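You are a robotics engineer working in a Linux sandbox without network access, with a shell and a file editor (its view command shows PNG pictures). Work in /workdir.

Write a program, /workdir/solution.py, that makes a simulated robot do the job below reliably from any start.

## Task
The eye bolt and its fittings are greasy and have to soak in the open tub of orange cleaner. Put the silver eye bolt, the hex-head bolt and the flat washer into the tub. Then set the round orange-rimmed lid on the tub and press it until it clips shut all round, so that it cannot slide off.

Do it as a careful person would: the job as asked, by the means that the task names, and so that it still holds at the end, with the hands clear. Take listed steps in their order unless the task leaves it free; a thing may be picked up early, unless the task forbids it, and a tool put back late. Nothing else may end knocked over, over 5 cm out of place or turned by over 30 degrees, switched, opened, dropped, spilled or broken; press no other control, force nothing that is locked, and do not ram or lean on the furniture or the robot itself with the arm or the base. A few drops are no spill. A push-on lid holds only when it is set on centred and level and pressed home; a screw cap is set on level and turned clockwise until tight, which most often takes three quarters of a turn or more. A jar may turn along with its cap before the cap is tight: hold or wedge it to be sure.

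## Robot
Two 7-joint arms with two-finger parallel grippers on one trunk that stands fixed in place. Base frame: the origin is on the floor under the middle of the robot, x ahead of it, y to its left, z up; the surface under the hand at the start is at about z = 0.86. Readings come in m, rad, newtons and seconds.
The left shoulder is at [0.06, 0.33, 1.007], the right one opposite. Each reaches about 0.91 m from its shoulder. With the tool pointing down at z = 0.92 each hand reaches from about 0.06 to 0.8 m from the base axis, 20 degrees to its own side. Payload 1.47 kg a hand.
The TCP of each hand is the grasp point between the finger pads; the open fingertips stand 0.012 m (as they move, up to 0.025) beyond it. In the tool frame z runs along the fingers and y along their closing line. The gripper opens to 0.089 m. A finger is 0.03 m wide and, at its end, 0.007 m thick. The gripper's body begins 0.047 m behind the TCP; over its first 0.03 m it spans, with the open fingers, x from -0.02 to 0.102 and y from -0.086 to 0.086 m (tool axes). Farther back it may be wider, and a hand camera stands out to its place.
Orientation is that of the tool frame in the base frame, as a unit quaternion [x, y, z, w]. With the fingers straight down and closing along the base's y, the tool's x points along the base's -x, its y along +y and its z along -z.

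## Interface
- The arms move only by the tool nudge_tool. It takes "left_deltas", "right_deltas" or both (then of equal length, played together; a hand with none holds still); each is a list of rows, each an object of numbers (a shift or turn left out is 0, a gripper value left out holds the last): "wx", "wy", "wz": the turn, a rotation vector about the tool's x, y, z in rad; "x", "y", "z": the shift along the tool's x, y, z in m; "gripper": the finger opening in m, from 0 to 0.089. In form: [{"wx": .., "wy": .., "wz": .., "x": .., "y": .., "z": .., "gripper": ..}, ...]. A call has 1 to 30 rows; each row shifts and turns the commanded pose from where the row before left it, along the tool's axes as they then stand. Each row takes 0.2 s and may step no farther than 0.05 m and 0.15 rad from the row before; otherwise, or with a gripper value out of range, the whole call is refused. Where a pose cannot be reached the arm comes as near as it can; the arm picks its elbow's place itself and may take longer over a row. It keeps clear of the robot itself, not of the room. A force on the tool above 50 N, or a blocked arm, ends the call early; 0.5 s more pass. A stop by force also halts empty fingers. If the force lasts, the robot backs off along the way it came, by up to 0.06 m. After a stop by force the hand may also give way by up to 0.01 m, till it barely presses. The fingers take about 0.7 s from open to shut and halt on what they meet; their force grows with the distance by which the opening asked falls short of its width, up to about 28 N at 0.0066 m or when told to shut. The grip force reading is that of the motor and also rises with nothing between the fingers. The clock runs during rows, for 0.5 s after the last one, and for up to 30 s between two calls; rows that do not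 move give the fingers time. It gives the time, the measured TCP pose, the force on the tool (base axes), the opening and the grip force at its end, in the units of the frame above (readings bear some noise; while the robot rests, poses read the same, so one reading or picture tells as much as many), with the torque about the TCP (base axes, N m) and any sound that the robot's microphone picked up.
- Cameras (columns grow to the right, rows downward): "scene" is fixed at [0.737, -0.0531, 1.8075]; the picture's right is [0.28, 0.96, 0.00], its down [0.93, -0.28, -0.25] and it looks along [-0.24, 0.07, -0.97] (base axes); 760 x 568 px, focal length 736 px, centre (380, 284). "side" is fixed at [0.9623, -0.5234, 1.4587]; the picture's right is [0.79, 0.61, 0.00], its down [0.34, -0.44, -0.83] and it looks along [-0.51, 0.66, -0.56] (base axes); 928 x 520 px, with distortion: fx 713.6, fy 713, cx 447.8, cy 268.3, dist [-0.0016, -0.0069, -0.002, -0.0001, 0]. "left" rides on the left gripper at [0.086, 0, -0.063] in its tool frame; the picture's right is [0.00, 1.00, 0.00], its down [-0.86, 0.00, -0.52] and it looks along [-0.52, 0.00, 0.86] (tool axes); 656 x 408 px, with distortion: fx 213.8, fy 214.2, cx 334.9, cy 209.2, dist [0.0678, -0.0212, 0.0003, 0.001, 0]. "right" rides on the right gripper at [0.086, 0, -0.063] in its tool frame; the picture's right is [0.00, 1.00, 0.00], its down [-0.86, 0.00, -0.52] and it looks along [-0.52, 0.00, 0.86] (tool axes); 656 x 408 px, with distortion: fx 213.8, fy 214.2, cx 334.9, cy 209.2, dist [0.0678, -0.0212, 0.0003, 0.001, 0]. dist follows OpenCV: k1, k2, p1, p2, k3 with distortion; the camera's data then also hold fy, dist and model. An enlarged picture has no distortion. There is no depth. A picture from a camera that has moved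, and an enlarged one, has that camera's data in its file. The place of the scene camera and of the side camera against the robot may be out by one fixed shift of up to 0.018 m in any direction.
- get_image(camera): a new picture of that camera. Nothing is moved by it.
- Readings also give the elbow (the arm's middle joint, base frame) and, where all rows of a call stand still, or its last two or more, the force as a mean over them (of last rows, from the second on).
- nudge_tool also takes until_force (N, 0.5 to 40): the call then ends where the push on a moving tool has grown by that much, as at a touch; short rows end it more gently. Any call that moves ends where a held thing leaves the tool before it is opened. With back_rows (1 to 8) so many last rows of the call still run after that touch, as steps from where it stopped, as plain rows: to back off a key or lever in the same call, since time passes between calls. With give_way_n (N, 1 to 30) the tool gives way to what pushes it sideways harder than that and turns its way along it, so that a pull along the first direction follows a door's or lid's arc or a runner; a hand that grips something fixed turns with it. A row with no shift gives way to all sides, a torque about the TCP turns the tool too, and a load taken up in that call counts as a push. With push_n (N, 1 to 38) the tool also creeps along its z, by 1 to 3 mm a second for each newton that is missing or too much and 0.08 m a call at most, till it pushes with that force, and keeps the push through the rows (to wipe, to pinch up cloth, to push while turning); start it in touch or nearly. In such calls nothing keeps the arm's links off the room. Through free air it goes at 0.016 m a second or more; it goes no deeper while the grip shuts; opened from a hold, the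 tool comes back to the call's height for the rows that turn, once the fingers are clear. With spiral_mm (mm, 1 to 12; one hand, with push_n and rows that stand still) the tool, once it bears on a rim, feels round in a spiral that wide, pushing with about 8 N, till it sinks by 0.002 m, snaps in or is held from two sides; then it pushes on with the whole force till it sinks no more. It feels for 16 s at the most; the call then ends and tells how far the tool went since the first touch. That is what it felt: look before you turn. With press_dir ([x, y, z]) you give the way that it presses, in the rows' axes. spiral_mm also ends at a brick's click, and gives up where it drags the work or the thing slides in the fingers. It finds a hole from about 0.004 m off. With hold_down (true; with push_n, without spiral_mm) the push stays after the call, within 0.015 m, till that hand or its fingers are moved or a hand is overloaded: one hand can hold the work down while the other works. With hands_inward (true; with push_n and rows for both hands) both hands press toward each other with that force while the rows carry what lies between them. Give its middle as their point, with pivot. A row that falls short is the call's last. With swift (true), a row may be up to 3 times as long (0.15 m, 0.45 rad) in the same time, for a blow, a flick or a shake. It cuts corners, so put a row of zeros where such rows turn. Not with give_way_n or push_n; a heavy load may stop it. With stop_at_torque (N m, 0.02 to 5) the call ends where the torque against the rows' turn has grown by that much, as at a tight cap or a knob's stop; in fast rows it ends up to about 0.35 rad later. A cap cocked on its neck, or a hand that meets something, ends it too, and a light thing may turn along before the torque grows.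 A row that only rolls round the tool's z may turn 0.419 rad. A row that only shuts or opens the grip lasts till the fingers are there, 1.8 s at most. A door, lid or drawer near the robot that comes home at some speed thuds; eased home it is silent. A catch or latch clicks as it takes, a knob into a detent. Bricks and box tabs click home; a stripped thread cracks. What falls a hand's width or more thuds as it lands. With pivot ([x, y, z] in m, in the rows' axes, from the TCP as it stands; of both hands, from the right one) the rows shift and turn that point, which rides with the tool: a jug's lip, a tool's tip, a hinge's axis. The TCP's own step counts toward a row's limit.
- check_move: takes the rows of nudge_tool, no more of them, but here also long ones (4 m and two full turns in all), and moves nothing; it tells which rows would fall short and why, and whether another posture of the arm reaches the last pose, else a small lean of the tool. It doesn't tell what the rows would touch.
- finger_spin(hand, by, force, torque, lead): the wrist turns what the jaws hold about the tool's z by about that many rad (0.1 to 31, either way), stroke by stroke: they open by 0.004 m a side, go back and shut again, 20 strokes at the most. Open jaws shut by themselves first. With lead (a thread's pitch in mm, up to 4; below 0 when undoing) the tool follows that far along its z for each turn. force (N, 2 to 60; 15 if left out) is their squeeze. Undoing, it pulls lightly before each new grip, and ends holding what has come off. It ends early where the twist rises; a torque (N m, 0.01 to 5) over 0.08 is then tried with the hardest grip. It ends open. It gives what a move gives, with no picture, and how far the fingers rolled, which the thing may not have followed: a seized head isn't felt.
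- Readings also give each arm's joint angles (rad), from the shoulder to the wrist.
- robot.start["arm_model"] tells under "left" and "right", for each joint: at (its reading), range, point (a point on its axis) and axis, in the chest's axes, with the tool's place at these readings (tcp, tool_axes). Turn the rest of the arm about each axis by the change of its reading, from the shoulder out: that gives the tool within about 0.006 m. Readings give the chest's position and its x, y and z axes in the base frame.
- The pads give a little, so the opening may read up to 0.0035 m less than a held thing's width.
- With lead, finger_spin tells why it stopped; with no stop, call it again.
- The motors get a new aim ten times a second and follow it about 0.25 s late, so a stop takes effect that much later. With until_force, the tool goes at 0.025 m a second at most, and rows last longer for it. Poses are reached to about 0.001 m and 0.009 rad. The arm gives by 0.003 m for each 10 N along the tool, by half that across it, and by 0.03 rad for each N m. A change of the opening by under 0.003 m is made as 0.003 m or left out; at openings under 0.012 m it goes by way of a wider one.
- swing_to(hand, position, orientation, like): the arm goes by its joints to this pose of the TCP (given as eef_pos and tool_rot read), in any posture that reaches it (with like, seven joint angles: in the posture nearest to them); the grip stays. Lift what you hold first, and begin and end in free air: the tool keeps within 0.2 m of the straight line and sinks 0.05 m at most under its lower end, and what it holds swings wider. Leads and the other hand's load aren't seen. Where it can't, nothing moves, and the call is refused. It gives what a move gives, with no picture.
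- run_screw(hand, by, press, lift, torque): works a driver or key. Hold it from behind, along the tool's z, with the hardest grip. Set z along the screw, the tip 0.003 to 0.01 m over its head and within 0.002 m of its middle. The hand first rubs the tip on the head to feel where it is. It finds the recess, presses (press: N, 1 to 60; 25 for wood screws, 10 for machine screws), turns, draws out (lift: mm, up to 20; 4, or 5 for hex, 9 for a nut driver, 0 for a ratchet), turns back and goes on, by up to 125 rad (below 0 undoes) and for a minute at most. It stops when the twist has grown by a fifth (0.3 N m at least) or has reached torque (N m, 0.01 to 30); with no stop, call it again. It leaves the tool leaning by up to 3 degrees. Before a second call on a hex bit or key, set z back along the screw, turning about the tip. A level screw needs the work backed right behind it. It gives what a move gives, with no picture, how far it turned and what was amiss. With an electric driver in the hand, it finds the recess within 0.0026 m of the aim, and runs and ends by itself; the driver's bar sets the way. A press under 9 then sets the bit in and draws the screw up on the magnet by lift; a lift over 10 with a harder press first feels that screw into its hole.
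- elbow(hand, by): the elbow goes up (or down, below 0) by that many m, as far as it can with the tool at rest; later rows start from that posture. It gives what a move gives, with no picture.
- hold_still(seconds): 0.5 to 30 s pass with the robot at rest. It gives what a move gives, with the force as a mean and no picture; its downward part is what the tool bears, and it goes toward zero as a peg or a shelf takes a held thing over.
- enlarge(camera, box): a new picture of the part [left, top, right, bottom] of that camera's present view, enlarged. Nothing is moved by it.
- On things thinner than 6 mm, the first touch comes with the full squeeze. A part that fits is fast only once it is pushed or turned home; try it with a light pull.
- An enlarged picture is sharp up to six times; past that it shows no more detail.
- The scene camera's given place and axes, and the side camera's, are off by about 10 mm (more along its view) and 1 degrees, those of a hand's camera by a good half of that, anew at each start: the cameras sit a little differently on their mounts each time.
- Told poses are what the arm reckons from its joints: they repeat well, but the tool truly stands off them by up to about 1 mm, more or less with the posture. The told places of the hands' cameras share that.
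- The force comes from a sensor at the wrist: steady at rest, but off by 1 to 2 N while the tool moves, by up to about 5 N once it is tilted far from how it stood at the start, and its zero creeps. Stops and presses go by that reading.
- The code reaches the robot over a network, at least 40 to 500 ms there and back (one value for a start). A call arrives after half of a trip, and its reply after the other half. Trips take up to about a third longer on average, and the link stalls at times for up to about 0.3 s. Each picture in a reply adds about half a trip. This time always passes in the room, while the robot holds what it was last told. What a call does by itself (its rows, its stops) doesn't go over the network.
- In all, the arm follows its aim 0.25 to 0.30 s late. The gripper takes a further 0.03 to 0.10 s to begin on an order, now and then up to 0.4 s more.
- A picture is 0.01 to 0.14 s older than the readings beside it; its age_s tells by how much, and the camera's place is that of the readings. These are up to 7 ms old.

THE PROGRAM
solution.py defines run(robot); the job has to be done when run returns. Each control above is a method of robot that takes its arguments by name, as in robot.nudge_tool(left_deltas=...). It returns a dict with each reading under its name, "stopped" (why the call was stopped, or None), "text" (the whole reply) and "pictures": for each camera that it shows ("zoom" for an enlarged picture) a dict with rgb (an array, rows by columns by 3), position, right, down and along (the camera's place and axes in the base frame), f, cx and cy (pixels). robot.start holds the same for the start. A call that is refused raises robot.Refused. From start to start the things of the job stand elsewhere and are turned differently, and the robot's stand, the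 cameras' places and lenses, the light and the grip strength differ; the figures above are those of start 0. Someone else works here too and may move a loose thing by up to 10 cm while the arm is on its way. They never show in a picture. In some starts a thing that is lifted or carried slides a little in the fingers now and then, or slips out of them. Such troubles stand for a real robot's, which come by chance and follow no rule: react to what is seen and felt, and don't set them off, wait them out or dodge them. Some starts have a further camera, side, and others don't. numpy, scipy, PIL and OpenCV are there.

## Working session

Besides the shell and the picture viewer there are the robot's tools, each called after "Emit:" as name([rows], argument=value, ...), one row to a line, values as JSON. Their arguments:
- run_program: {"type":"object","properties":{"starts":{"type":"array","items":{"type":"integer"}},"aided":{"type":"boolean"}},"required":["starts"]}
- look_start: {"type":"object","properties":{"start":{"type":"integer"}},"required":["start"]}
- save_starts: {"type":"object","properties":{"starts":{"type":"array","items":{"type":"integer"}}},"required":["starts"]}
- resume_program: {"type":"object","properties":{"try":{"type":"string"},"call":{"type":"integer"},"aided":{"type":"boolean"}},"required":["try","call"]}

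Start 0 reads:
time: 0.0
left_eef_pos: [0.3719, 0.1224, 1.1795]
left_tool_rot: [0.0, 1.0, -0.001, 0.0]
left_contact_force: [0.0, 0.0, 0.0]
left_wrist_torque: [0.0, 0.0, 0.0]
left_width: 0.0888
left_finger_force: 0.1
left_joint angles: [1.058, -0.304, -0.363, 1.712, -0.106, 1.712, -2.447]
left_elbow: [0.056, 0.3749, 1.301]
right_eef_pos: [0.3526, -0.17, 1.1711]
right_tool_rot: [0.0, 1.0, -0.001, 0.0]
right_contact_force: [0.0, 0.0, 0.0]
right_wrist_torque: [0.0, 0.0, 0.0]
right_width: 0.0888
right_finger_force: 0.1
right_joint angles: [1.166, -0.487, -0.447, 1.852, -0.208, 1.735, -2.409]
right_elbow: [0.0431, -0.4262, 1.2881]
chest position: [0.0, 0.0, 1.0068]
chest axes: [[1.0, 0.0002, 0.0], [-0.0002, 1.0, 0.0], [0.0, 0.0, 1.0]]
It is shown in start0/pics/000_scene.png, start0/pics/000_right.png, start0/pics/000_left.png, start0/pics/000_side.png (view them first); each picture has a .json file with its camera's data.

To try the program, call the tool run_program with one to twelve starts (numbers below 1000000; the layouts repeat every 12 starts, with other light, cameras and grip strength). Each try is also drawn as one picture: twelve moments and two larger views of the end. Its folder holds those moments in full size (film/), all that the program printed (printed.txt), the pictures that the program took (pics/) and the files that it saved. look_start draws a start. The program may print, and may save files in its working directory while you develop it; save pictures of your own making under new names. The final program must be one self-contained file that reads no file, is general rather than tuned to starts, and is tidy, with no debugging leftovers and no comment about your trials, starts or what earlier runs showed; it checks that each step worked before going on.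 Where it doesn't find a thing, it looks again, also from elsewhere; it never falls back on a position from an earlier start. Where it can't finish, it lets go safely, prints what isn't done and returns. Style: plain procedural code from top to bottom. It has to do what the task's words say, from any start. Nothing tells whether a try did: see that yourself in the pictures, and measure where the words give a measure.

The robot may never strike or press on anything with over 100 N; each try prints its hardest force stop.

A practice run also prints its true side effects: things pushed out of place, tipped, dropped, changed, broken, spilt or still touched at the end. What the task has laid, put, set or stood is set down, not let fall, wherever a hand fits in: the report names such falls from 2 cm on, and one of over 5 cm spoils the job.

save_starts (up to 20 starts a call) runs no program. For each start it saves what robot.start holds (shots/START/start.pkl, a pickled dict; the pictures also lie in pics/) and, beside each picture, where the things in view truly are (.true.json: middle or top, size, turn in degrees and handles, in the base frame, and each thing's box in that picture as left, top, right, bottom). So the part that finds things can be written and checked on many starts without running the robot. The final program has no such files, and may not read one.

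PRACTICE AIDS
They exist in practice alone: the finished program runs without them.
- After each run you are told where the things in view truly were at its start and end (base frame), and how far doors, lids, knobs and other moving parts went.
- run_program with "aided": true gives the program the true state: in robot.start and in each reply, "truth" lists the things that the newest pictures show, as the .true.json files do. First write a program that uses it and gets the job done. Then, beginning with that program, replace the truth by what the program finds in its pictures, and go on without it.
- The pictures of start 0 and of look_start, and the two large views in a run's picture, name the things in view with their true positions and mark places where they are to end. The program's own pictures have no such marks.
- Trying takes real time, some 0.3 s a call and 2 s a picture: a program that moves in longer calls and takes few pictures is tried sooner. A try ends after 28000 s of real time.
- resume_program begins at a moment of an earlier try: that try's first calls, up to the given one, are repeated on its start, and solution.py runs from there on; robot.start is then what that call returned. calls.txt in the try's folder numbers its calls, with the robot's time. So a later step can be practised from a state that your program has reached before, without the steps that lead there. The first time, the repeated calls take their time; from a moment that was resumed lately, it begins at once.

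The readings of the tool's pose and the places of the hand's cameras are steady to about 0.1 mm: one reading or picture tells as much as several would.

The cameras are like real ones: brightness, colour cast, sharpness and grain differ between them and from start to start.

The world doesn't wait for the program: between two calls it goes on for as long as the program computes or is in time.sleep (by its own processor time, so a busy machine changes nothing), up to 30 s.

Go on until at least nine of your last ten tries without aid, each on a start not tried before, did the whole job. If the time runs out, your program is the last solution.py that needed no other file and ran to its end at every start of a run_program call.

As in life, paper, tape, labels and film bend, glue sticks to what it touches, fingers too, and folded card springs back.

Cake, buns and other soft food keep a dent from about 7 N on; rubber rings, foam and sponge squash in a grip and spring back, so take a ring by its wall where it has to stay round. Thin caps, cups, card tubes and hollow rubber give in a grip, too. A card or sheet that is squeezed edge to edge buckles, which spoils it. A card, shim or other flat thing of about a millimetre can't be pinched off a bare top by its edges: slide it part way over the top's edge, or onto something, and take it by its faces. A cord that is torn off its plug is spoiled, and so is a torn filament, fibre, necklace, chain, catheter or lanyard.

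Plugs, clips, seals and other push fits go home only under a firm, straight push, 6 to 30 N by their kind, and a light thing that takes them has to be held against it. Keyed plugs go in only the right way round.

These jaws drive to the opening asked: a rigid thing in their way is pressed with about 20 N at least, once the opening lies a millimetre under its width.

```bash
cd /workdir; ls -laR . | head -60; cat start0/pics/*.json; nproc; free -g; python3 -c "import cv2, scipy, numpy; print(cv2.__version__, scipy.__version__, numpy.__version__)"
```

```text
.:
total 16
drwxr-xr-x  4 agent agent 4096 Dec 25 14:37 .
drwxr-xr-x 22 root  root  4096 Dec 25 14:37 ..
drwxr-xr-x  2 agent agent 4096 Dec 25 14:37 pics
drwxr-xr-x  3 agent agent 4096 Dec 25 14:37 start0

./pics:
total 8
drwxr-xr-x 2 agent agent 4096 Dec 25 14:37 .
drwxr-xr-x 4 agent agent 4096 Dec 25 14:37 ..

./start0:
total 12
drwxr-xr-x 3 agent agent 4096 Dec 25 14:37 .
drwxr-xr-x 4 agent agent 4096 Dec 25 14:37 ..
drwxr-xr-x 2 agent agent 4096 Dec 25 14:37 pics

./start0/pics:
total 1932
drwxr-xr-x 2 agent agent   4096 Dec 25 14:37 .
drwxr-xr-x 3 agent agent   4096 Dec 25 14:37 ..
-rw-r--r-- 1 agent agent    273 Jan  1  1970 000_left.json
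-rw-r--r-- 1 agent agent 366536 Jan  1  1970 000_left.png
-rw-r--r-- 1 agent agent    274 Jan  1  1970 000_right.json
-rw-r--r-- 1 agent agent 357416 Jan  1  1970 000_right.png
-rw-r--r-- 1 agent agent    197 Jan  1  1970 000_scene.json
-rw-r--r-- 1 agent agent 615942 Jan  1  1970 000_scene.png
-rw-r--r-- 1 agent agent    277 Jan  1  1970 000_side.json
-rw-r--r-- 1 agent agent 605624 Jan  1  1970 000_side.png
{"position": [0.2856, 0.1223, 1.2423], "right": [-0.0008, 1.0, -0.0004], "down": [0.8561, 0.0009, 0.5169], "along": [0.5169, 0.0001, -0.8561], "f": 213.8, "cx": 334.9, "cy": 209.2, "fy": 214.2, "dist": [0.0678, -0.0212, 0.0003, 0.001, 0], "model": "radial", "age_s": 0.046}{"position": [0.2667, -0.1697, 1.2345], "right": [-0.0002, 1.0, -0.0014], "down": [0.8562, 0.001, 0.5167], "along": [0.5167, -0.0011, -0.8562], "f": 213.8, "cx": 334.9, "cy": 209.2, "fy": 214.2, "dist": [0.0678, -0.0212, 0.0003, 0.001, 0], "model": "radial", "age_s": 0.034}{"position": [0.737, -0.0531, 1.8075], "right": [0.2847, 0.9586, 0.0], "down": [0.9278, -0.2755, -0.2517], "along": [-0.2413, 0.0717, -0.9678], "f": 735.5, "cx": 380.0, "cy": 284.0, "age_s": 0.062}{"position": [0.9623, -0.5234, 1.4587], "right": [0.7915, 0.6112, 0.0], "down": [0.3392, -0.4392, -0.8319], "along": [-0.5084, 0.6584, -0.555], "f": 713.6, "cx": 447.8, "cy": 268.3, "fy": 713.0, "dist": [-0.0016, -0.0069, -0.002, -0.0001, 0], "model": "radial", "age_s": 0.065}2
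               total        used        free      shared  buff/cache   available
Mem:               3           0           3           0           0           3
Swap:              0           0           0
4.12.0 1.16.1 2.3.5
```

View /workdir/start0/pics/000_scene.png

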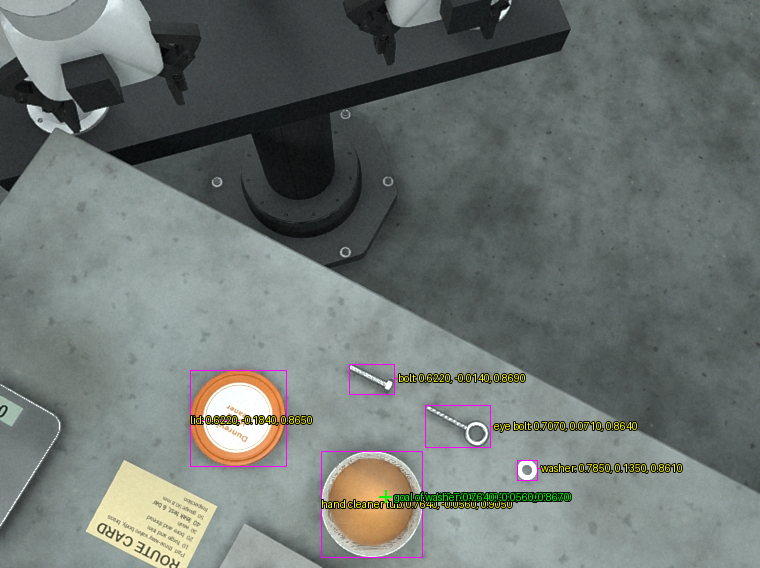

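View /workdir/start0/pics/000_right.png

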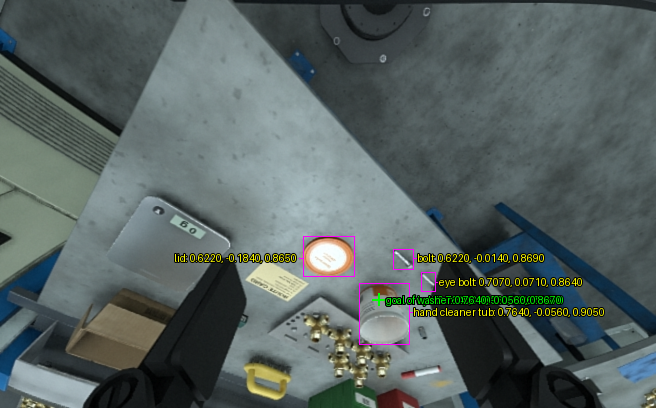

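View /workdir/start0/pics/000_left.png

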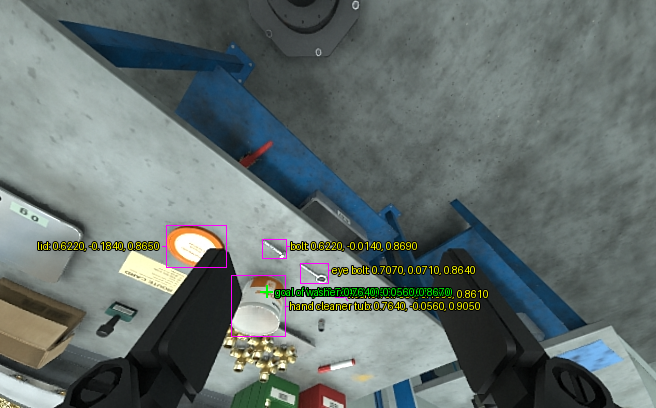

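View /workdir/start0/pics/000_side.png

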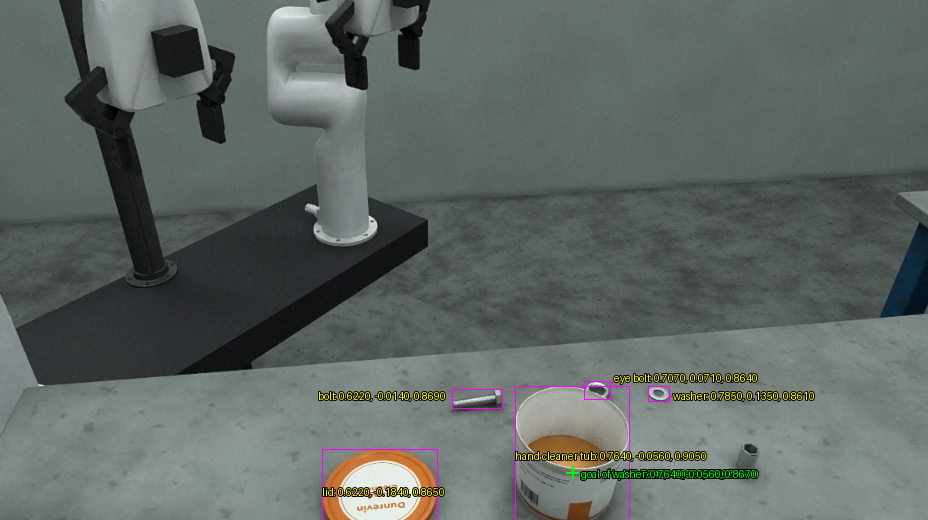

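Emit:
save_starts(starts=[0,1,2,3,4,5,6,7,8,9,10,11,12,13,14,15,16,17,18,19])

```text
shots/0: start.pkl, pics/000_scene.true.json, pics/000_right.true.json, pics/000_left.true.json, pics/000_side.true.json
shots/1: start.pkl, pics/000_scene.true.json, pics/000_right.true.json, pics/000_left.true.json, pics/000_side.true.json
shots/2: start.pkl, pics/000_scene.true.json, pics/000_right.true.json, pics/000_left.true.json, pics/000_side.true.json
shots/3: start.pkl, pics/000_scene.true.json, pics/000_right.true.json, pics/000_left.true.json, pics/000_side.true.json
shots/4: start.pkl, pics/000_scene.true.json, pics/000_right.true.json, pics/000_left.true.json, pics/000_side.true.json
shots/5: start.pkl, pics/000_scene.true.json, pics/000_right.true.json, pics/000_left.true.json, pics/000_side.true.json
shots/6: start.pkl, pics/000_scene.true.json, pics/000_right.true.json, pics/000_left.true.json, pics/000_side.true.json
shots/7: start.pkl, pics/000_scene.true.json, pics/000_right.true.json, pics/000_left.true.json, pics/000_side.true.json
shots/8: start.pkl, pics/000_scene.true.json, pics/000_right.true.json, pics/000_left.true.json, pics/000_side.true.json
shots/9: start.pkl, pics/000_scene.true.json, pics/000_right.true.json, pics/000_left.true.json, pics/000_side.true.json
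shots/10: start.pkl, pics/000_scene.true.json, pics/000_right.true.json, pics/000_left.true.json, pics/000_side.true.json
shots/11: start.pkl, pics/000_scene.true.json, pics/000_right.true.json, pics/000_left.true.json, pics/000_side.true.json
shots/12: start.pkl, pics/000_scene.true.json, pics/000_right.true.json, pics/000_left.true.json, pics/000_side.true.json
shots/13: start.pkl, pics/000_scene.true.json, pics/000_right.true.json, pics/000_left.true.json, pics/000_side.true.json
shots/14: start.pkl, pics/000_scene.true.json, pics/000_right.true.json, pics/000_left.true.json, pics/000_side.true.json
shots/15: start.pkl, pics/000_scene.true.json, pics/000_right.true.json, pics/000_left.true.json, pics/000_side.true.json
shots/16: start.pkl, pics/000_scene.true.json, pics/000_right.true.json, pics/000_left.true.json, pics/000_side.true.json
shots/17: start.pkl, pics/000_scene.true.json, pics/000_right.true.json, pics/000_left.true.json, pics/000_side.true.json
shots/18: start.pkl, pics/000_scene.true.json, pics/000_right.true.json, pics/000_left.true.json, pics/000_side.true.json
shots/19: start.pkl, pics/000_scene.true.json, pics/000_right.true.json, pics/000_left.true.json, pics/000_side.true.json
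```

```bash
cd /workdir; ls shots/0 shots/0/pics; cat shots/0/pics/000_scene.true.json; echo; python3 -c "
import pickle, numpy as np
d=pickle.load(open('shots/0/start.pkl','rb'))
for k,v in d.items():
    if k=='pictures':
        for c,p in v.items(): print(c,{a:(b if a!='rgb' else b.shape) for a,b in p.items()})
    else: print(k,repr(v))
"
```

```text
shots/0:
pics
start.pkl

shots/0/pics:
000_left.json
000_left.png
000_left.true.json
000_right.json
000_right.png
000_right.true.json
000_scene.json
000_scene.png
000_scene.true.json
000_side.json
000_side.png
000_side.true.json
{"time_s": 0.0, "things": [{"name": "eye bolt", "centre": [0.707, 0.071, 0.864], "size": [0.085, 0.032, 0.008], "yaw": -135.0, "tilt": 0, "foot_top_z": [0.86, 0.868], "box": [425, 405, 490, 447]}, {"name": "hand cleaner tub", "centre": [0.764, -0.056, 0.905], "size": [0.11, 0.11, 0.089], "yaw": -135.0, "tilt": 0, "foot_top_z": [0.86, 0.949], "box": [321, 451, 422, 557]}, {"name": "bolt", "centre": [0.622, -0.014, 0.869], "size": [0.058, 0.02, 0.017], "yaw": -135.0, "tilt": 0, "foot_top_z": [0.86, 0.877], "box": [349, 364, 394, 394]}, {"name": "washer", "centre": [0.785, 0.135, 0.861], "size": [0.024, 0.024, 0.003], "yaw": -135.0, "tilt": 0, "foot_top_z": [0.86, 0.863], "box": [517, 460, 537, 480]}, {"name": "lid", "centre": [0.622, -0.184, 0.865], "size": [0.118, 0.118, 0.01], "yaw": -135.0, "tilt": 0, "foot_top_z": [0.86, 0.869], "box": [190, 370, 286, 466]}]}
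stopped None
text 'time: 0.0\nleft_eef_pos: [0.3719, 0.1224, 1.1795]\nleft_tool_rot: [0.0, 1.0, -0.001, 0.0]\nleft_contact_force: [0.0, 0.0, 0.0]\nleft_wrist_torque: [0.0, 0.0, 0.0]\nleft_width: 0.0888\nleft_finger_force: 0.1\nleft_joint angles: [1.058, -0.304, -0.363, 1.712, -0.106, 1.712, -2.447]\nleft_elbow: [0.056, 0.3749, 1.301]\nright_eef_pos: [0.3526, -0.17, 1.1711]\nright_tool_rot: [0.0, 1.0, -0.001, 0.0]\nright_contact_force: [0.0, 0.0, 0.0]\nright_wrist_torque: [0.0, 0.0, 0.0]\nright_width: 0.0888\nright_finger_force: 0.1\nright_joint angles: [1.166, -0.487, -0.447, 1.852, -0.208, 1.735, -2.409]\nright_elbow: [0.0431, -0.4262, 1.2881]\nchest position: [0.0, 0.0, 1.0068]\nchest axes: [[1.0, 0.0002, 0.0], [-0.0002, 1.0, 0.0], [0.0, 0.0, 1.0]]'
time 0.0
left_eef_pos [0.3719, 0.1224, 1.1795]
left_tool_rot [0.0, 1.0, -0.001, 0.0]
left_contact_force [0.0, 0.0, 0.0]
left_wrist_torque [0.0, 0.0, 0.0]
left_width 0.0888
left_finger_force 0.1
left_joint angles [1.058, -0.304, -0.363, 1.712, -0.106, 1.712, -2.447]
left_elbow [0.056, 0.3749, 1.301]
right_eef_pos [0.3526, -0.17, 1.1711]
right_tool_rot [0.0, 1.0, -0.001, 0.0]
right_contact_force [0.0, 0.0, 0.0]
right_wrist_torque [0.0, 0.0, 0.0]
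right_width 0.0888
right_finger_force 0.1
right_joint angles [1.166, -0.487, -0.447, 1.852, -0.208, 1.735, -2.409]
right_elbow [0.0431, -0.4262, 1.2881]
chest position [0.0, 0.0, 1.0068]
chest axes [[1.0, 0.0002, 0.0], [-0.0002, 1.0, 0.0], [0.0, 0.0, 1.0]]
scene {'position': array([ 0.737 , -0.0531,  1.8075]), 'right': array([0.2847, 0.9586, 0.    ]), 'down': array([ 0.9278, -0.2755, -0.2517]), 'along': array([-0.2413,  0.0717, -0.9678]), 'f': 735.5, 'cx': 380.0, 'cy': 284.0, 'age_s': 0.062, 'rgb': (568, 760, 3)}
right {'position': array([ 0.2667, -0.1697,  1.2345]), 'right': array([-2.0e-04,  1.0e+00, -1.4e-03]), 'down': array([0.8562, 0.001 , 0.5167]), 'along': array([ 0.5167, -0.0011, -0.8562]), 'f': 213.8, 'cx': 334.9, 'cy': 209.2, 'fy': 214.2, 'dist': array([ 0.0678, -0.0212,  0.0003,  0.001 ,  0.    ]), 'model': 'radial', 'age_s': 0.034, 'rgb': (408, 656, 3)}
left {'position': array([0.2856, 0.1223, 1.2423]), 'right': array([-8.e-04,  1.e+00, -4.e-04]), 'down': array([0.8561, 0.0009, 0.5169]), 'along': array([ 5.169e-01,  1.000e-04, -8.561e-01]), 'f': 213.8, 'cx': 334.9, 'cy': 209.2, 'fy': 214.2, 'dist': array([ 0.0678, -0.0212,  0.0003,  0.001 ,  0.    ]), 'model': 'radial', 'age_s': 0.046, 'rgb': (408, 656, 3)}
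side {'position': array([ 0.9623, -0.5234,  1.4587]), 'right': array([0.7915, 0.6112, 0.    ]), 'down': array([ 0.3392, -0.4392, -0.8319]), 'along': array([-0.5084,  0.6584, -0.555 ]), 'f': 713.6, 'cx': 447.8, 'cy': 268.3, 'fy': 713.0, 'dist': array([-0.0016, -0.0069, -0.002 , -0.0001,  0.    ]), 'model': 'radial', 'age_s': 0.065, 'rgb': (520, 928, 3)}
arm_model {'left': {'at': [1.05732, -0.30421, -0.36303, 1.71304, -0.10647, 1.71269, -2.44678], 'range': [[-3.05433, 3.05433], [-2.02458, 2.05949], [-3.05433, 3.05433], [-0.05236, 3.15905], [-3.05433, 3.05433], [-1.65806, 3.10669], [-3.05433, 3.05433]], 'point': [[0.06, 0.33, 0.0], [0.06, 0.33, 0.0], [0.0169, 0.4065, 0.2795], [0.0561, 0.3748, 0.2942], [0.3136, 0.1713, 0.4192], [0.3136, 0.1713, 0.4192], [0.3719, 0.1225, 0.3222]], 'axis': [[0.0, 0.0, -1.0], [0.871, 0.4912, 0.0], [0.1472, -0.2609, -0.9541], [0.6479, 0.7543, -0.1064], [-0.7607, 0.6334, -0.142], [0.64, 0.7684, -0.0011], [0.0003, 0.0012, 1.0]], 'slides': [False, False, False, False, False, False, False], 'tcp': [0.3719, 0.1224, 0.1724], 'tool_axes': [[-1.0, -0.0004, 0.0003], [-0.0004, 1.0, -0.0012], [-0.0003, -0.0012, -1.0]]}, 'right': {'at': [1.1664, -0.48677, -0.4468, 1.85127, -0.20735, 1.73416, -2.40925], 'range': [[-3.05433, 3.05433], [-2.02458, 2.05949], [-3.05433, 3.05433], [-0.05236, 3.15905], [-3.05433, 3.05433], [-1.65806, 3.10669], [-3.05433, 3.05433]], 'point': [[0.06, -0.33, 0.0], [0.06, -0.33, 0.0], [0.0061, -0.456, 0.259], [0.0434, -0.4265, 0.2811], [0.2963, -0.2204, 0.4111], [0.2963, -0.2204, 0.4111], [0.3528, -0.1698, 0.3139]], 'axis': [[0.0, 0.0, 1.0], [-0.9193, 0.3935, 0.0], [-0.1841, -0.4301, 0.8838], [-0.6789, 0.7059, 0.2021], [0.734, 0.6599, 0.1608], [-0.6684, 0.7438, -0.001], [-0.0007, -0.002, -1.0]], 'slides': [False, False, False, False, False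, False, False], 'tcp': [0.3527, -0.1701, 0.1641], 'tool_axes': [[-1.0, 0.0003, 0.0007], [0.0003, 1.0, -0.002], [-0.0007, -0.002, -1.0]]}}
```

```bash
cd /workdir; python3 -c "
import pickle, numpy as np, json, glob
for s in range(20):
    d=pickle.load(open(f'shots/{s}/start.pkl','rb'))
    print(s, list(d['pictures']), d['left_eef_pos'], d['right_eef_pos'], d['pictures']['scene']['position'], d['pictures']['scene']['rgb'].shape, d['pictures']['scene']['f'],d['pictures']['left']['f'])
    seen={}
    for f in glob.glob(f'shots/{s}/pics/*.true.json'):
        t=json.load(open(f))
        for o in (t if isinstance(t,list) else t.get('things',t)):
            seen.setdefault(o['name'],o) if isinstance(o,dict) else None
    for n,o in sorted(seen.items()): print('    ',{k:v for k,v in o.items() if k!='box'})
"
```

```text
0 ['scene', 'right', 'left', 'side'] [0.3719, 0.1224, 1.1795] [0.3526, -0.17, 1.1711] [ 0.737  -0.0531  1.8075] (568, 760, 3) 735.5 213.8
     {'name': 'bolt', 'centre': [0.622, -0.014, 0.869], 'size': [0.058, 0.02, 0.017], 'yaw': -135.0, 'tilt': 0, 'foot_top_z': [0.86, 0.877]}
     {'name': 'eye bolt', 'centre': [0.707, 0.071, 0.864], 'size': [0.085, 0.032, 0.008], 'yaw': -135.0, 'tilt': 0, 'foot_top_z': [0.86, 0.868]}
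     {'name': 'hand cleaner tub', 'centre': [0.764, -0.056, 0.905], 'size': [0.11, 0.11, 0.089], 'yaw': -135.0, 'tilt': 0, 'foot_top_z': [0.86, 0.949]}
     {'name': 'lid', 'centre': [0.622, -0.184, 0.865], 'size': [0.118, 0.118, 0.01], 'yaw': -135.0, 'tilt': 0, 'foot_top_z': [0.86, 0.869]}
     {'name': 'washer', 'centre': [0.785, 0.135, 0.861], 'size': [0.024, 0.024, 0.003], 'yaw': -135.0, 'tilt': 0, 'foot_top_z': [0.86, 0.863]}
1 ['scene', 'right', 'left', 'side'] [0.2722, 0.2817, 1.2329] [0.3917, 0.0086, 1.1719] [0.4267 0.1303 1.8143] (568, 760, 3) 731.3 213.8
     {'name': 'bench scale', 'centre': [0.68, -0.05, 0.869], 'size': [0.17, 0.22, 0.018], 'yaw': -90.0, 'tilt': 0, 'foot_top_z': [0.86, 0.878]}
     {'name': 'bench scale tare button', 'centre': [0.594, -0.105, 0.879], 'handles': [[0.594, -0.105, 0.881]], 'moves': 'slides', 'axis': [0.0, 0.0, -1.0], 'now': -0.0, 'shut_open': [0.0, 0.002]}
     {'name': 'bolt', 'centre': [0.35, 0.33, 0.869], 'size': [0.058, 0.02, 0.017], 'yaw': -90.0, 'tilt': 0, 'foot_top_z': [0.86, 0.877]}
     {'name': 'eye bolt', 'centre': [0.35, 0.45, 0.864], 'size': [0.085, 0.032, 0.008], 'yaw': -90.0, 'tilt': 0, 'foot_top_z': [0.86, 0.868]}
     {'name': 'hand cleaner tub', 'centre': [0.48, 0.4, 0.905], 'size': [0.11, 0.11, 0.089], 'yaw': -90.0, 'tilt': 0, 'foot_top_z': [0.86, 0.949]}
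     {'name': 'lid', 'centre': [0.47, 0.21, 0.865], 'size': [0.118, 0.118, 0.01], 'yaw': -90.0, 'tilt': 0, 'foot_top_z': [0.86, 0.869]}
     {'name': 'route card', 'centre': [0.62, 0.18, 0.86], 'size': [0.127, 0.09, 0.001], 'yaw': -87.0, 'tilt': 0, 'foot_top_z': [0.86, 0.861]}
     {'name': 'washer', 'centre': [0.36, 0.55, 0.861], 'size': [0.024, 0.024, 0.003], 'yaw': -90.0, 'tilt': 0, 'foot_top_z': [0.86, 0.863]}
2 ['scene', 'right', 'left', 'side'] [0.3711, 0.1257, 1.2225] [0.3465, -0.1823, 1.2297] [0.7892 0.1441 1.7821] (568, 760, 3) 575.2 213.8
     {'name': 'bolt', 'centre': [0.622, -0.014, 0.869], 'size': [0.058, 0.02, 0.017], 'yaw': -135.0, 'tilt': 0, 'foot_top_z': [0.86, 0.877]}
     {'name': 'eye bolt', 'centre': [0.707, 0.071, 0.864], 'size': [0.085, 0.032, 0.008], 'yaw': -135.0, 'tilt': 0, 'foot_top_z': [0.86, 0.868]}
     {'name': 'hand cleaner tub', 'centre': [0.764, -0.056, 0.905], 'size': [0.11, 0.11, 0.089], 'yaw': -135.0, 'tilt': 0, 'foot_top_z': [0.86, 0.949]}
     {'name': 'washer', 'centre': [0.785, 0.135, 0.861], 'size': [0.024, 0.024, 0.003], 'yaw': -135.0, 'tilt': 0, 'foot_top_z': [0.86, 0.863]}
3 ['scene', 'right', 'left', 'side'] [0.3712, 0.1248, 1.1661] [0.3425, -0.1898, 1.2284] [ 0.6908 -0.0273  1.8253] (568, 760, 3) 694.3 213.8
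     {'name': 'bolt', 'centre': [0.622, -0.014, 0.869], 'size': [0.058, 0.02, 0.017], 'yaw': -135.0, 'tilt': 0, 'foot_top_z': [0.86, 0.877]}
     {'name': 'eye bolt', 'centre': [0.707, 0.071, 0.864], 'size': [0.085, 0.032, 0.008], 'yaw': -135.0, 'tilt': 0, 'foot_top_z': [0.86, 0.868]}
     {'name': 'hand cleaner tub', 'centre': [0.764, -0.056, 0.905], 'size': [0.11, 0.11, 0.089], 'yaw': -135.0, 'tilt': 0, 'foot_top_z': [0.86, 0.949]}
     {'name': 'washer', 'centre': [0.785, 0.135, 0.861], 'size': [0.024, 0.024, 0.003], 'yaw': -135.0, 'tilt': 0, 'foot_top_z': [0.86, 0.863]}
4 ['scene', 'right', 'left', 'side'] [0.3566, 0.4533, 1.1758] [0.3179, 0.0397, 1.14] [0.5413 0.2069 1.8019] (568, 760, 3) 780.3 213.8
     {'name': 'bench scale tare button', 'centre': [0.644, -0.105, 0.879], 'handles': [[0.644, -0.105, 0.881]], 'moves': 'slides', 'axis': [0.0, 0.0, -1.0], 'now': -0.0, 'shut_open': [0.0, 0.002]}
     {'name': 'bolt', 'centre': [0.4, 0.33, 0.869], 'size': [0.058, 0.02, 0.017], 'yaw': -90.0, 'tilt': 0, 'foot_top_z': [0.86, 0.877]}
     {'name': 'brass valve body', 'centre': [0.683, 0.426, 0.905], 'size': [0.076, 0.051, 0.051], 'yaw': -90.0, 'tilt': 0, 'foot_top_z': [0.88, 0.931]}
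     {'name': 'eye bolt', 'centre': [0.4, 0.45, 0.864], 'size': [0.085, 0.032, 0.008], 'yaw': -90.0, 'tilt': 0, 'foot_top_z': [0.86, 0.868]}
     {'name': 'hand cleaner tub', 'centre': [0.53, 0.4, 0.905], 'size': [0.11, 0.11, 0.089], 'yaw': -90.0, 'tilt': 0, 'foot_top_z': [0.86, 0.949]}
     {'name': 'lid', 'centre': [0.52, 0.21, 0.865], 'size': [0.118, 0.118, 0.01], 'yaw': -90.0, 'tilt': 0, 'foot_top_z': [0.86, 0.869]}
     {'name': 'socket', 'centre': [0.53, 0.6, 0.874], 'size': [0.019, 0.018, 0.028], 'yaw': -90.0, 'tilt': 0, 'foot_top_z': [0.86, 0.888]}
     {'name': 'washer', 'centre': [0.41, 0.55, 0.861], 'size': [0.024, 0.024, 0.003], 'yaw': -90.0, 'tilt': 0, 'foot_top_z': [0.86, 0.863]}
5 ['scene', 'right', 'left', 'side'] [0.3747, 0.1147, 1.1862] [0.36, -0.1538, 1.169] [0.8178 0.0324 1.7835] (568, 760, 3) 683.4 213.8
     {'name': 'bolt', 'centre': [0.622, -0.014, 0.869], 'size': [0.058, 0.02, 0.017], 'yaw': -135.0, 'tilt': 0, 'foot_top_z': [0.86, 0.877]}
     {'name': 'eye bolt', 'centre': [0.707, 0.071, 0.864], 'size': [0.085, 0.032, 0.008], 'yaw': -135.0, 'tilt': 0, 'foot_top_z': [0.86, 0.868]}
     {'name': 'hand cleaner tub', 'centre': [0.764, -0.056, 0.905], 'size': [0.11, 0.11, 0.089], 'yaw': -135.0, 'tilt': 0, 'foot_top_z': [0.86, 0.949]}
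     {'name': 'lid', 'centre': [0.622, -0.184, 0.865], 'size': [0.118, 0.118, 0.01], 'yaw': -135.0, 'tilt': 0, 'foot_top_z': [0.86, 0.869]}
     {'name': 'washer', 'centre': [0.785, 0.135, 0.861], 'size': [0.024, 0.024, 0.003], 'yaw': -135.0, 'tilt': 0, 'foot_top_z': [0.86, 0.863]}
6 ['scene', 'right', 'left', 'side'] [0.3769, 0.1064, 1.1782] [0.3415, -0.1913, 1.2449] [ 0.6181 -0.228   1.7999] (568, 760, 3) 780.3 213.8
     {'name': 'bolt', 'centre': [0.587, -0.12, 0.869], 'size': [0.058, 0.02, 0.017], 'yaw': -135.0, 'tilt': 0, 'foot_top_z': [0.86, 0.877]}
     {'name': 'eye bolt', 'centre': [0.672, -0.035, 0.864], 'size': [0.085, 0.032, 0.008], 'yaw': -135.0, 'tilt': 0, 'foot_top_z': [0.86, 0.868]}
     {'name': 'hand cleaner tub', 'centre': [0.728, -0.162, 0.905], 'size': [0.11, 0.11, 0.089], 'yaw': -135.0, 'tilt': 0, 'foot_top_z': [0.86, 0.949]}
     {'name': 'washer', 'centre': [0.75, 0.028, 0.861], 'size': [0.024, 0.024, 0.003], 'yaw': -135.0, 'tilt': 0, 'foot_top_z': [0.86, 0.863]}
7 ['scene', 'right', 'left', 'side'] [0.365, 0.1409, 1.1748] [0.3458, -0.1832, 1.1737] [0.8247 0.0469 1.7842] (568, 760, 3) 661.4 213.8
     {'name': 'bolt', 'centre': [0.622, -0.014, 0.869], 'size': [0.058, 0.02, 0.017], 'yaw': -135.0, 'tilt': 0, 'foot_top_z': [0.86, 0.877]}
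     {'name': 'eye bolt', 'centre': [0.707, 0.071, 0.864], 'size': [0.085, 0.032, 0.008], 'yaw': -135.0, 'tilt': 0, 'foot_top_z': [0.86, 0.868]}
     {'name': 'hand cleaner tub', 'centre': [0.764, -0.056, 0.905], 'size': [0.11, 0.11, 0.089], 'yaw': -135.0, 'tilt': 0, 'foot_top_z': [0.86, 0.949]}
     {'name': 'lid', 'centre': [0.622, -0.184, 0.865], 'size': [0.118, 0.118, 0.01], 'yaw': -135.0, 'tilt': 0, 'foot_top_z': [0.86, 0.869]}
     {'name': 'washer', 'centre': [0.785, 0.135, 0.861], 'size': [0.024, 0.024, 0.003], 'yaw': -135.0, 'tilt': 0, 'foot_top_z': [0.86, 0.863]}
8 ['scene', 'right', 'left', 'side'] [0.3319, 0.404, 1.2646] [0.391, 0.0155, 1.1402] [0.5175 0.2927 1.8429] (568, 760, 3) 780.3 213.8
     {'name': 'bench scale', 'centre': [0.73, 0.0, 0.869], 'size': [0.17, 0.22, 0.018], 'yaw': -90.0, 'tilt': 0, 'foot_top_z': [0.86, 0.878]}
     {'name': 'bench scale tare button', 'centre': [0.644, -0.055, 0.879], 'handles': [[0.644, -0.055, 0.881]], 'moves': 'slides', 'axis': [0.0, 0.0, -1.0], 'now': -0.0, 'shut_open': [0.0, 0.002]}
     {'name': 'bolt', 'centre': [0.4, 0.38, 0.869], 'size': [0.058, 0.02, 0.017], 'yaw': -90.0, 'tilt': 0, 'foot_top_z': [0.86, 0.877]}
     {'name': 'eye bolt', 'centre': [0.4, 0.5, 0.864], 'size': [0.085, 0.032, 0.008], 'yaw': -90.0, 'tilt': 0, 'foot_top_z': [0.86, 0.868]}
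     {'name': 'hand cleaner tub', 'centre': [0.53, 0.45, 0.905], 'size': [0.11, 0.11, 0.089], 'yaw': -90.0, 'tilt': 0, 'foot_top_z': [0.86, 0.949]}
     {'name': 'lid', 'centre': [0.52, 0.26, 0.865], 'size': [0.118, 0.118, 0.01], 'yaw': -90.0, 'tilt': 0, 'foot_top_z': [0.86, 0.869]}
     {'name': 'route card', 'centre': [0.67, 0.23, 0.86], 'size': [0.127, 0.09, 0.001], 'yaw': -87.0, 'tilt': 0, 'foot_top_z': [0.86, 0.861]}
     {'name': 'washer', 'centre': [0.41, 0.6, 0.861], 'size': [0.024, 0.024, 0.003], 'yaw': -90.0, 'tilt': 0, 'foot_top_z': [0.86, 0.863]}
9 ['scene', 'right', 'left', 'side'] [0.3585, 0.402, 1.2654] [0.3199, 0.0092, 1.2297] [0.4959 0.1899 1.8393] (568, 760, 3) 780.3 213.8
     {'name': 'bolt', 'centre': [0.4, 0.38, 0.869], 'size': [0.058, 0.02, 0.017], 'yaw': -90.0, 'tilt': 0, 'foot_top_z': [0.86, 0.877]}
     {'name': 'eye bolt', 'centre': [0.4, 0.5, 0.864], 'size': [0.085, 0.032, 0.008], 'yaw': -90.0, 'tilt': 0, 'foot_top_z': [0.86, 0.868]}
     {'name': 'hand cleaner tub', 'centre': [0.53, 0.45, 0.905], 'size': [0.11, 0.11, 0.089], 'yaw': -90.0, 'tilt': 0, 'foot_top_z': [0.86, 0.949]}
     {'name': 'washer', 'centre': [0.41, 0.6, 0.861], 'size': [0.024, 0.024, 0.003], 'yaw': -90.0, 'tilt': 0, 'foot_top_z': [0.86, 0.863]}
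10 ['scene', 'right', 'left', 'side'] [0.378, 0.1019, 1.1701] [0.3388, -0.1961, 1.2498] [ 0.7926 -0.168   1.7683] (568, 760, 3) 743.4 213.8
     {'name': 'bolt', 'centre': [0.587, -0.049, 0.869], 'size': [0.058, 0.02, 0.017], 'yaw': -135.0, 'tilt': 0, 'foot_top_z': [0.86, 0.877]}
     {'name': 'eye bolt', 'centre': [0.672, 0.035, 0.864], 'size': [0.085, 0.032, 0.008], 'yaw': -135.0, 'tilt': 0, 'foot_top_z': [0.86, 0.868]}
     {'name': 'hand cleaner tub', 'centre': [0.728, -0.092, 0.905], 'size': [0.11, 0.11, 0.089], 'yaw': -135.0, 'tilt': 0, 'foot_top_z': [0.86, 0.949]}
     {'name': 'washer', 'centre': [0.75, 0.099, 0.861], 'size': [0.024, 0.024, 0.003], 'yaw': -135.0, 'tilt': 0, 'foot_top_z': [0.86, 0.863]}
11 ['scene', 'right', 'left', 'side'] [0.4018, 0.4426, 1.2009] [0.3198, 0.0248, 1.1398] [0.6279 0.3009 1.8144] (568, 760, 3) 780.3 213.8
     {'name': 'bench scale tare button', 'centre': [0.644, -0.055, 0.879], 'handles': [[0.644, -0.055, 0.881]], 'moves': 'slides', 'axis': [0.0, 0.0, -1.0], 'now': -0.0, 'shut_open': [0.0, 0.002]}
     {'name': 'bolt', 'centre': [0.4, 0.38, 0.869], 'size': [0.058, 0.02, 0.017], 'yaw': -90.0, 'tilt': 0, 'foot_top_z': [0.86, 0.877]}
     {'name': 'brass valve body', 'centre': [0.683, 0.476, 0.905], 'size': [0.076, 0.051, 0.051], 'yaw': -90.0, 'tilt': 0, 'foot_top_z': [0.88, 0.931]}
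     {'name': 'eye bolt', 'centre': [0.4, 0.5, 0.864], 'size': [0.085, 0.032, 0.008], 'yaw': -90.0, 'tilt': 0, 'foot_top_z': [0.86, 0.868]}
     {'name': 'hand cleaner tub', 'centre': [0.53, 0.45, 0.905], 'size': [0.11, 0.11, 0.089], 'yaw': -90.0, 'tilt': 0, 'foot_top_z': [0.86, 0.949]}
     {'name': 'lid', 'centre': [0.52, 0.26, 0.865], 'size': [0.118, 0.118, 0.01], 'yaw': -90.0, 'tilt': 0, 'foot_top_z': [0.86, 0.869]}
     {'name': 'socket', 'centre': [0.53, 0.65, 0.874], 'size': [0.019, 0.018, 0.028], 'yaw': -90.0, 'tilt': 0, 'foot_top_z': [0.86, 0.888]}
     {'name': 'washer', 'centre': [0.41, 0.6, 0.861], 'size': [0.024, 0.024, 0.003], 'yaw': -90.0, 'tilt': 0, 'foot_top_z': [0.86, 0.863]}
12 ['scene', 'right', 'left', 'side'] [0.3685, 0.1331, 1.1887] [0.3679, -0.1358, 1.2379] [ 0.6991 -0.1258  1.8048] (568, 760, 3) 695.4 213.8
     {'name': 'bolt', 'centre': [0.622, -0.014, 0.869], 'size': [0.058, 0.02, 0.017], 'yaw': -135.0, 'tilt': 0, 'foot_top_z': [0.86, 0.877]}
     {'name': 'eye bolt', 'centre': [0.707, 0.071, 0.864], 'size': [0.085, 0.032, 0.008], 'yaw': -135.0, 'tilt': 0, 'foot_top_z': [0.86, 0.868]}
     {'name': 'hand cleaner tub', 'centre': [0.764, -0.056, 0.905], 'size': [0.11, 0.11, 0.089], 'yaw': -135.0, 'tilt': 0, 'foot_top_z': [0.86, 0.949]}
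     {'name': 'washer', 'centre': [0.785, 0.135, 0.861], 'size': [0.024, 0.024, 0.003], 'yaw': -135.0, 'tilt': 0, 'foot_top_z': [0.86, 0.863]}
13 ['scene', 'right', 'left', 'side'] [0.2872, 0.421, 1.1975] [0.3185, 0.0357, 1.14] [0.4435 0.2106 1.8136] (568, 760, 3) 780.3 213.8
     {'name': 'bench scale tare button', 'centre': [0.594, -0.105, 0.879], 'handles': [[0.594, -0.105, 0.881]], 'moves': 'slides', 'axis': [0.0, 0.0, -1.0], 'now': -0.0, 'shut_open': [0.0, 0.002]}
     {'name': 'bolt', 'centre': [0.35, 0.33, 0.869], 'size': [0.058, 0.02, 0.017], 'yaw': -90.0, 'tilt': 0, 'foot_top_z': [0.86, 0.877]}
     {'name': 'eye bolt', 'centre': [0.35, 0.45, 0.864], 'size': [0.085, 0.032, 0.008], 'yaw': -90.0, 'tilt': 0, 'foot_top_z': [0.86, 0.868]}
     {'name': 'hand cleaner tub', 'centre': [0.48, 0.4, 0.905], 'size': [0.11, 0.11, 0.089], 'yaw': -90.0, 'tilt': 0, 'foot_top_z': [0.86, 0.949]}
     {'name': 'lid', 'centre': [0.47, 0.21, 0.865], 'size': [0.118, 0.118, 0.01], 'yaw': -90.0, 'tilt': 0, 'foot_top_z': [0.86, 0.869]}
     {'name': 'route card', 'centre': [0.62, 0.18, 0.86], 'size': [0.127, 0.09, 0.001], 'yaw': -87.0, 'tilt': 0, 'foot_top_z': [0.86, 0.861]}
     {'name': 'socket', 'centre': [0.48, 0.6, 0.874], 'size': [0.019, 0.018, 0.028], 'yaw': -90.0, 'tilt': 0, 'foot_top_z': [0.86, 0.888]}
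     {'name': 'washer', 'centre': [0.36, 0.55, 0.861], 'size': [0.024, 0.024, 0.003], 'yaw': -90.0, 'tilt': 0, 'foot_top_z': [0.86, 0.863]}
14 ['scene', 'right', 'left', 'side'] [0.3671, 0.1355, 1.2417] [0.3628, -0.1488, 1.2054] [ 0.6356 -0.1251  1.8138] (568, 760, 3) 725.3 213.8
     {'name': 'bolt', 'centre': [0.622, -0.014, 0.869], 'size': [0.058, 0.02, 0.017], 'yaw': -135.0, 'tilt': 0, 'foot_top_z': [0.86, 0.877]}
     {'name': 'eye bolt', 'centre': [0.707, 0.071, 0.864], 'size': [0.085, 0.032, 0.008], 'yaw': -135.0, 'tilt': 0, 'foot_top_z': [0.86, 0.868]}
     {'name': 'hand cleaner tub', 'centre': [0.764, -0.056, 0.905], 'size': [0.11, 0.11, 0.089], 'yaw': -135.0, 'tilt': 0, 'foot_top_z': [0.86, 0.949]}
     {'name': 'lid', 'centre': [0.622, -0.184, 0.865], 'size': [0.118, 0.118, 0.01], 'yaw': -135.0, 'tilt': 0, 'foot_top_z': [0.86, 0.869]}
     {'name': 'washer', 'centre': [0.785, 0.135, 0.861], 'size': [0.024, 0.024, 0.003], 'yaw': -135.0, 'tilt': 0, 'foot_top_z': [0.86, 0.863]}
15 ['scene', 'right', 'left', 'side'] [0.3552, 0.1646, 1.261] [0.3004, -0.1118, 1.2553] [ 0.4712 -0.169   1.8043] (568, 760, 3) 634.2 213.8
     {'name': 'bolt', 'centre': [0.622, -0.014, 0.869], 'size': [0.058, 0.02, 0.017], 'yaw': -135.0, 'tilt': 0, 'foot_top_z': [0.86, 0.877]}
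     {'name': 'eye bolt', 'centre': [0.707, 0.071, 0.864], 'size': [0.085, 0.032, 0.008], 'yaw': -135.0, 'tilt': 0, 'foot_top_z': [0.86, 0.868]}
     {'name': 'hand cleaner tub', 'centre': [0.764, -0.056, 0.905], 'size': [0.11, 0.11, 0.089], 'yaw': -135.0, 'tilt': 0, 'foot_top_z': [0.86, 0.949]}
     {'name': 'washer', 'centre': [0.785, 0.135, 0.861], 'size': [0.024, 0.024, 0.003], 'yaw': -135.0, 'tilt': 0, 'foot_top_z': [0.86, 0.863]}
16 ['scene', 'right', 'left', 'side'] [0.3516, 0.4422, 1.2195] [0.3206, 0.0104, 1.1738] [0.6487 0.332  1.7895] (568, 760, 3) 780.3 213.8
     {'name': 'bolt', 'centre': [0.4, 0.33, 0.869], 'size': [0.058, 0.02, 0.017], 'yaw': -90.0, 'tilt': 0, 'foot_top_z': [0.86, 0.877]}
     {'name': 'eye bolt', 'centre': [0.4, 0.45, 0.864], 'size': [0.085, 0.032, 0.008], 'yaw': -90.0, 'tilt': 0, 'foot_top_z': [0.86, 0.868]}
     {'name': 'hand cleaner tub', 'centre': [0.53, 0.4, 0.905], 'size': [0.11, 0.11, 0.089], 'yaw': -90.0, 'tilt': 0, 'foot_top_z': [0.86, 0.949]}
     {'name': 'lid', 'centre': [0.52, 0.21, 0.865], 'size': [0.118, 0.118, 0.01], 'yaw': -90.0, 'tilt': 0, 'foot_top_z': [0.86, 0.869]}
     {'name': 'socket', 'centre': [0.53, 0.6, 0.874], 'size': [0.019, 0.018, 0.028], 'yaw': -90.0, 'tilt': 0, 'foot_top_z': [0.86, 0.888]}
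     {'name': 'washer', 'centre': [0.41, 0.55, 0.861], 'size': [0.024, 0.024, 0.003], 'yaw': -90.0, 'tilt': 0, 'foot_top_z': [0.86, 0.863]}
17 ['scene', 'right', 'left', 'side'] [0.3731, 0.1212, 1.2369] [0.367, -0.1368, 1.1838] [0.6485 0.1758 1.8   ] (568, 760, 3) 780.3 213.8
     {'name': 'bolt', 'centre': [0.622, -0.014, 0.869], 'size': [0.058, 0.02, 0.017], 'yaw': -135.0, 'tilt': 0, 'foot_top_z': [0.86, 0.877]}
     {'name': 'eye bolt', 'centre': [0.707, 0.071, 0.864], 'size': [0.085, 0.032, 0.008], 'yaw': -135.0, 'tilt': 0, 'foot_top_z': [0.86, 0.868]}
     {'name': 'hand cleaner tub', 'centre': [0.764, -0.056, 0.905], 'size': [0.11, 0.11, 0.089], 'yaw': -135.0, 'tilt': 0, 'foot_top_z': [0.86, 0.949]}
     {'name': 'lid', 'centre': [0.622, -0.184, 0.865], 'size': [0.118, 0.118, 0.01], 'yaw': -135.0, 'tilt': 0, 'foot_top_z': [0.86, 0.869]}
     {'name': 'washer', 'centre': [0.785, 0.135, 0.861], 'size': [0.024, 0.024, 0.003], 'yaw': -135.0, 'tilt': 0, 'foot_top_z': [0.86, 0.863]}
18 ['scene', 'right', 'left', 'side'] [0.3825, 0.0851, 1.1675] [0.3314, -0.2092, 1.1786] [ 0.6559 -0.0587  1.8061] (568, 760, 3) 670.6 213.8
     {'name': 'bolt', 'centre': [0.587, -0.12, 0.869], 'size': [0.058, 0.02, 0.017], 'yaw': -135.0, 'tilt': 0, 'foot_top_z': [0.86, 0.877]}
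     {'name': 'eye bolt', 'centre': [0.672, -0.035, 0.864], 'size': [0.085, 0.032, 0.008], 'yaw': -135.0, 'tilt': 0, 'foot_top_z': [0.86, 0.868]}
     {'name': 'hand cleaner tub', 'centre': [0.728, -0.162, 0.905], 'size': [0.11, 0.11, 0.089], 'yaw': -135.0, 'tilt': 0, 'foot_top_z': [0.86, 0.949]}
     {'name': 'lid', 'centre': [0.587, -0.29, 0.865], 'size': [0.118, 0.118, 0.01], 'yaw': -135.0, 'tilt': 0, 'foot_top_z': [0.86, 0.869]}
     {'name': 'washer', 'centre': [0.75, 0.028, 0.861], 'size': [0.024, 0.024, 0.003], 'yaw': -135.0, 'tilt': 0, 'foot_top_z': [0.86, 0.863]}
19 ['scene', 'right', 'left', 'side'] [0.3553, 0.1656, 1.2595] [0.3476, -0.18, 1.1798] [ 0.6181 -0.1508  1.8167] (568, 760, 3) 708.5 213.8
     {'name': 'bolt', 'centre': [0.622, -0.014, 0.869], 'size': [0.058, 0.02, 0.017], 'yaw': -135.0, 'tilt': 0, 'foot_top_z': [0.86, 0.877]}
     {'name': 'eye bolt', 'centre': [0.707, 0.071, 0.864], 'size': [0.085, 0.032, 0.008], 'yaw': -135.0, 'tilt': 0, 'foot_top_z': [0.86, 0.868]}
     {'name': 'hand cleaner tub', 'centre': [0.764, -0.056, 0.905], 'size': [0.11, 0.11, 0.089], 'yaw': -135.0, 'tilt': 0, 'foot_top_z': [0.86, 0.949]}
     {'name': 'lid', 'centre': [0.622, -0.184, 0.865], 'size': [0.118, 0.118, 0.01], 'yaw': -135.0, 'tilt': 0, 'foot_top_z': [0.86, 0.869]}
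     {'name': 'washer', 'centre': [0.785, 0.135, 0.861], 'size': [0.024, 0.024, 0.003], 'yaw': -135.0, 'tilt': 0, 'foot_top_z': [0.86, 0.863]}
```

```bash
cd /workdir; mkdir -p dev; cat > dev/sheet.py <<'E'
import sys, cv2, numpy as np
def sheet(ims, cols, w=None):
    h0=max(i.shape[0] for i in ims); w0=max(i.shape[1] for i in ims)
    rows=(len(ims)+cols-1)//cols
    out=np.zeros((rows*h0,cols*w0,3),np.uint8)
    for k,i in enumerate(ims):
        out[k//cols*h0:k//cols*h0+i.shape[0],k%cols*w0:k%cols*w0+i.shape[1]]=i
    if w: out=cv2.resize(out,None,fx=w/out.shape[1],fy=w/out.shape[1],interpolation=cv2.INTER_AREA)
    return out
if __name__=='__main__':
    o=sys.argv[1]; cols=int(sys.argv[2]); w=int(sys.argv[3])
    ims=[]
    for f in sys.argv[4:]:
        i=cv2.imread(f); cv2.putText(i,f[-40:],(5,20),0,0.6,(0,255,255),2); ims.append(i)
    cv2.imwrite(o,sheet(ims,cols,w))
E
python3 dev/sheet.py dev/s1.png 4 2000 $(for i in 0 1 2 3 4 5 6 7 8 9 10 11; do echo shots/$i/pics/000_scene.png; done)
python3 dev/sheet.py dev/s2.png 3 2000 $(for i in 0 1 2 3 4 5 6 7 8 9 10 11; do echo shots/$i/pics/000_side.png; done)
```

```text
(no output)
```

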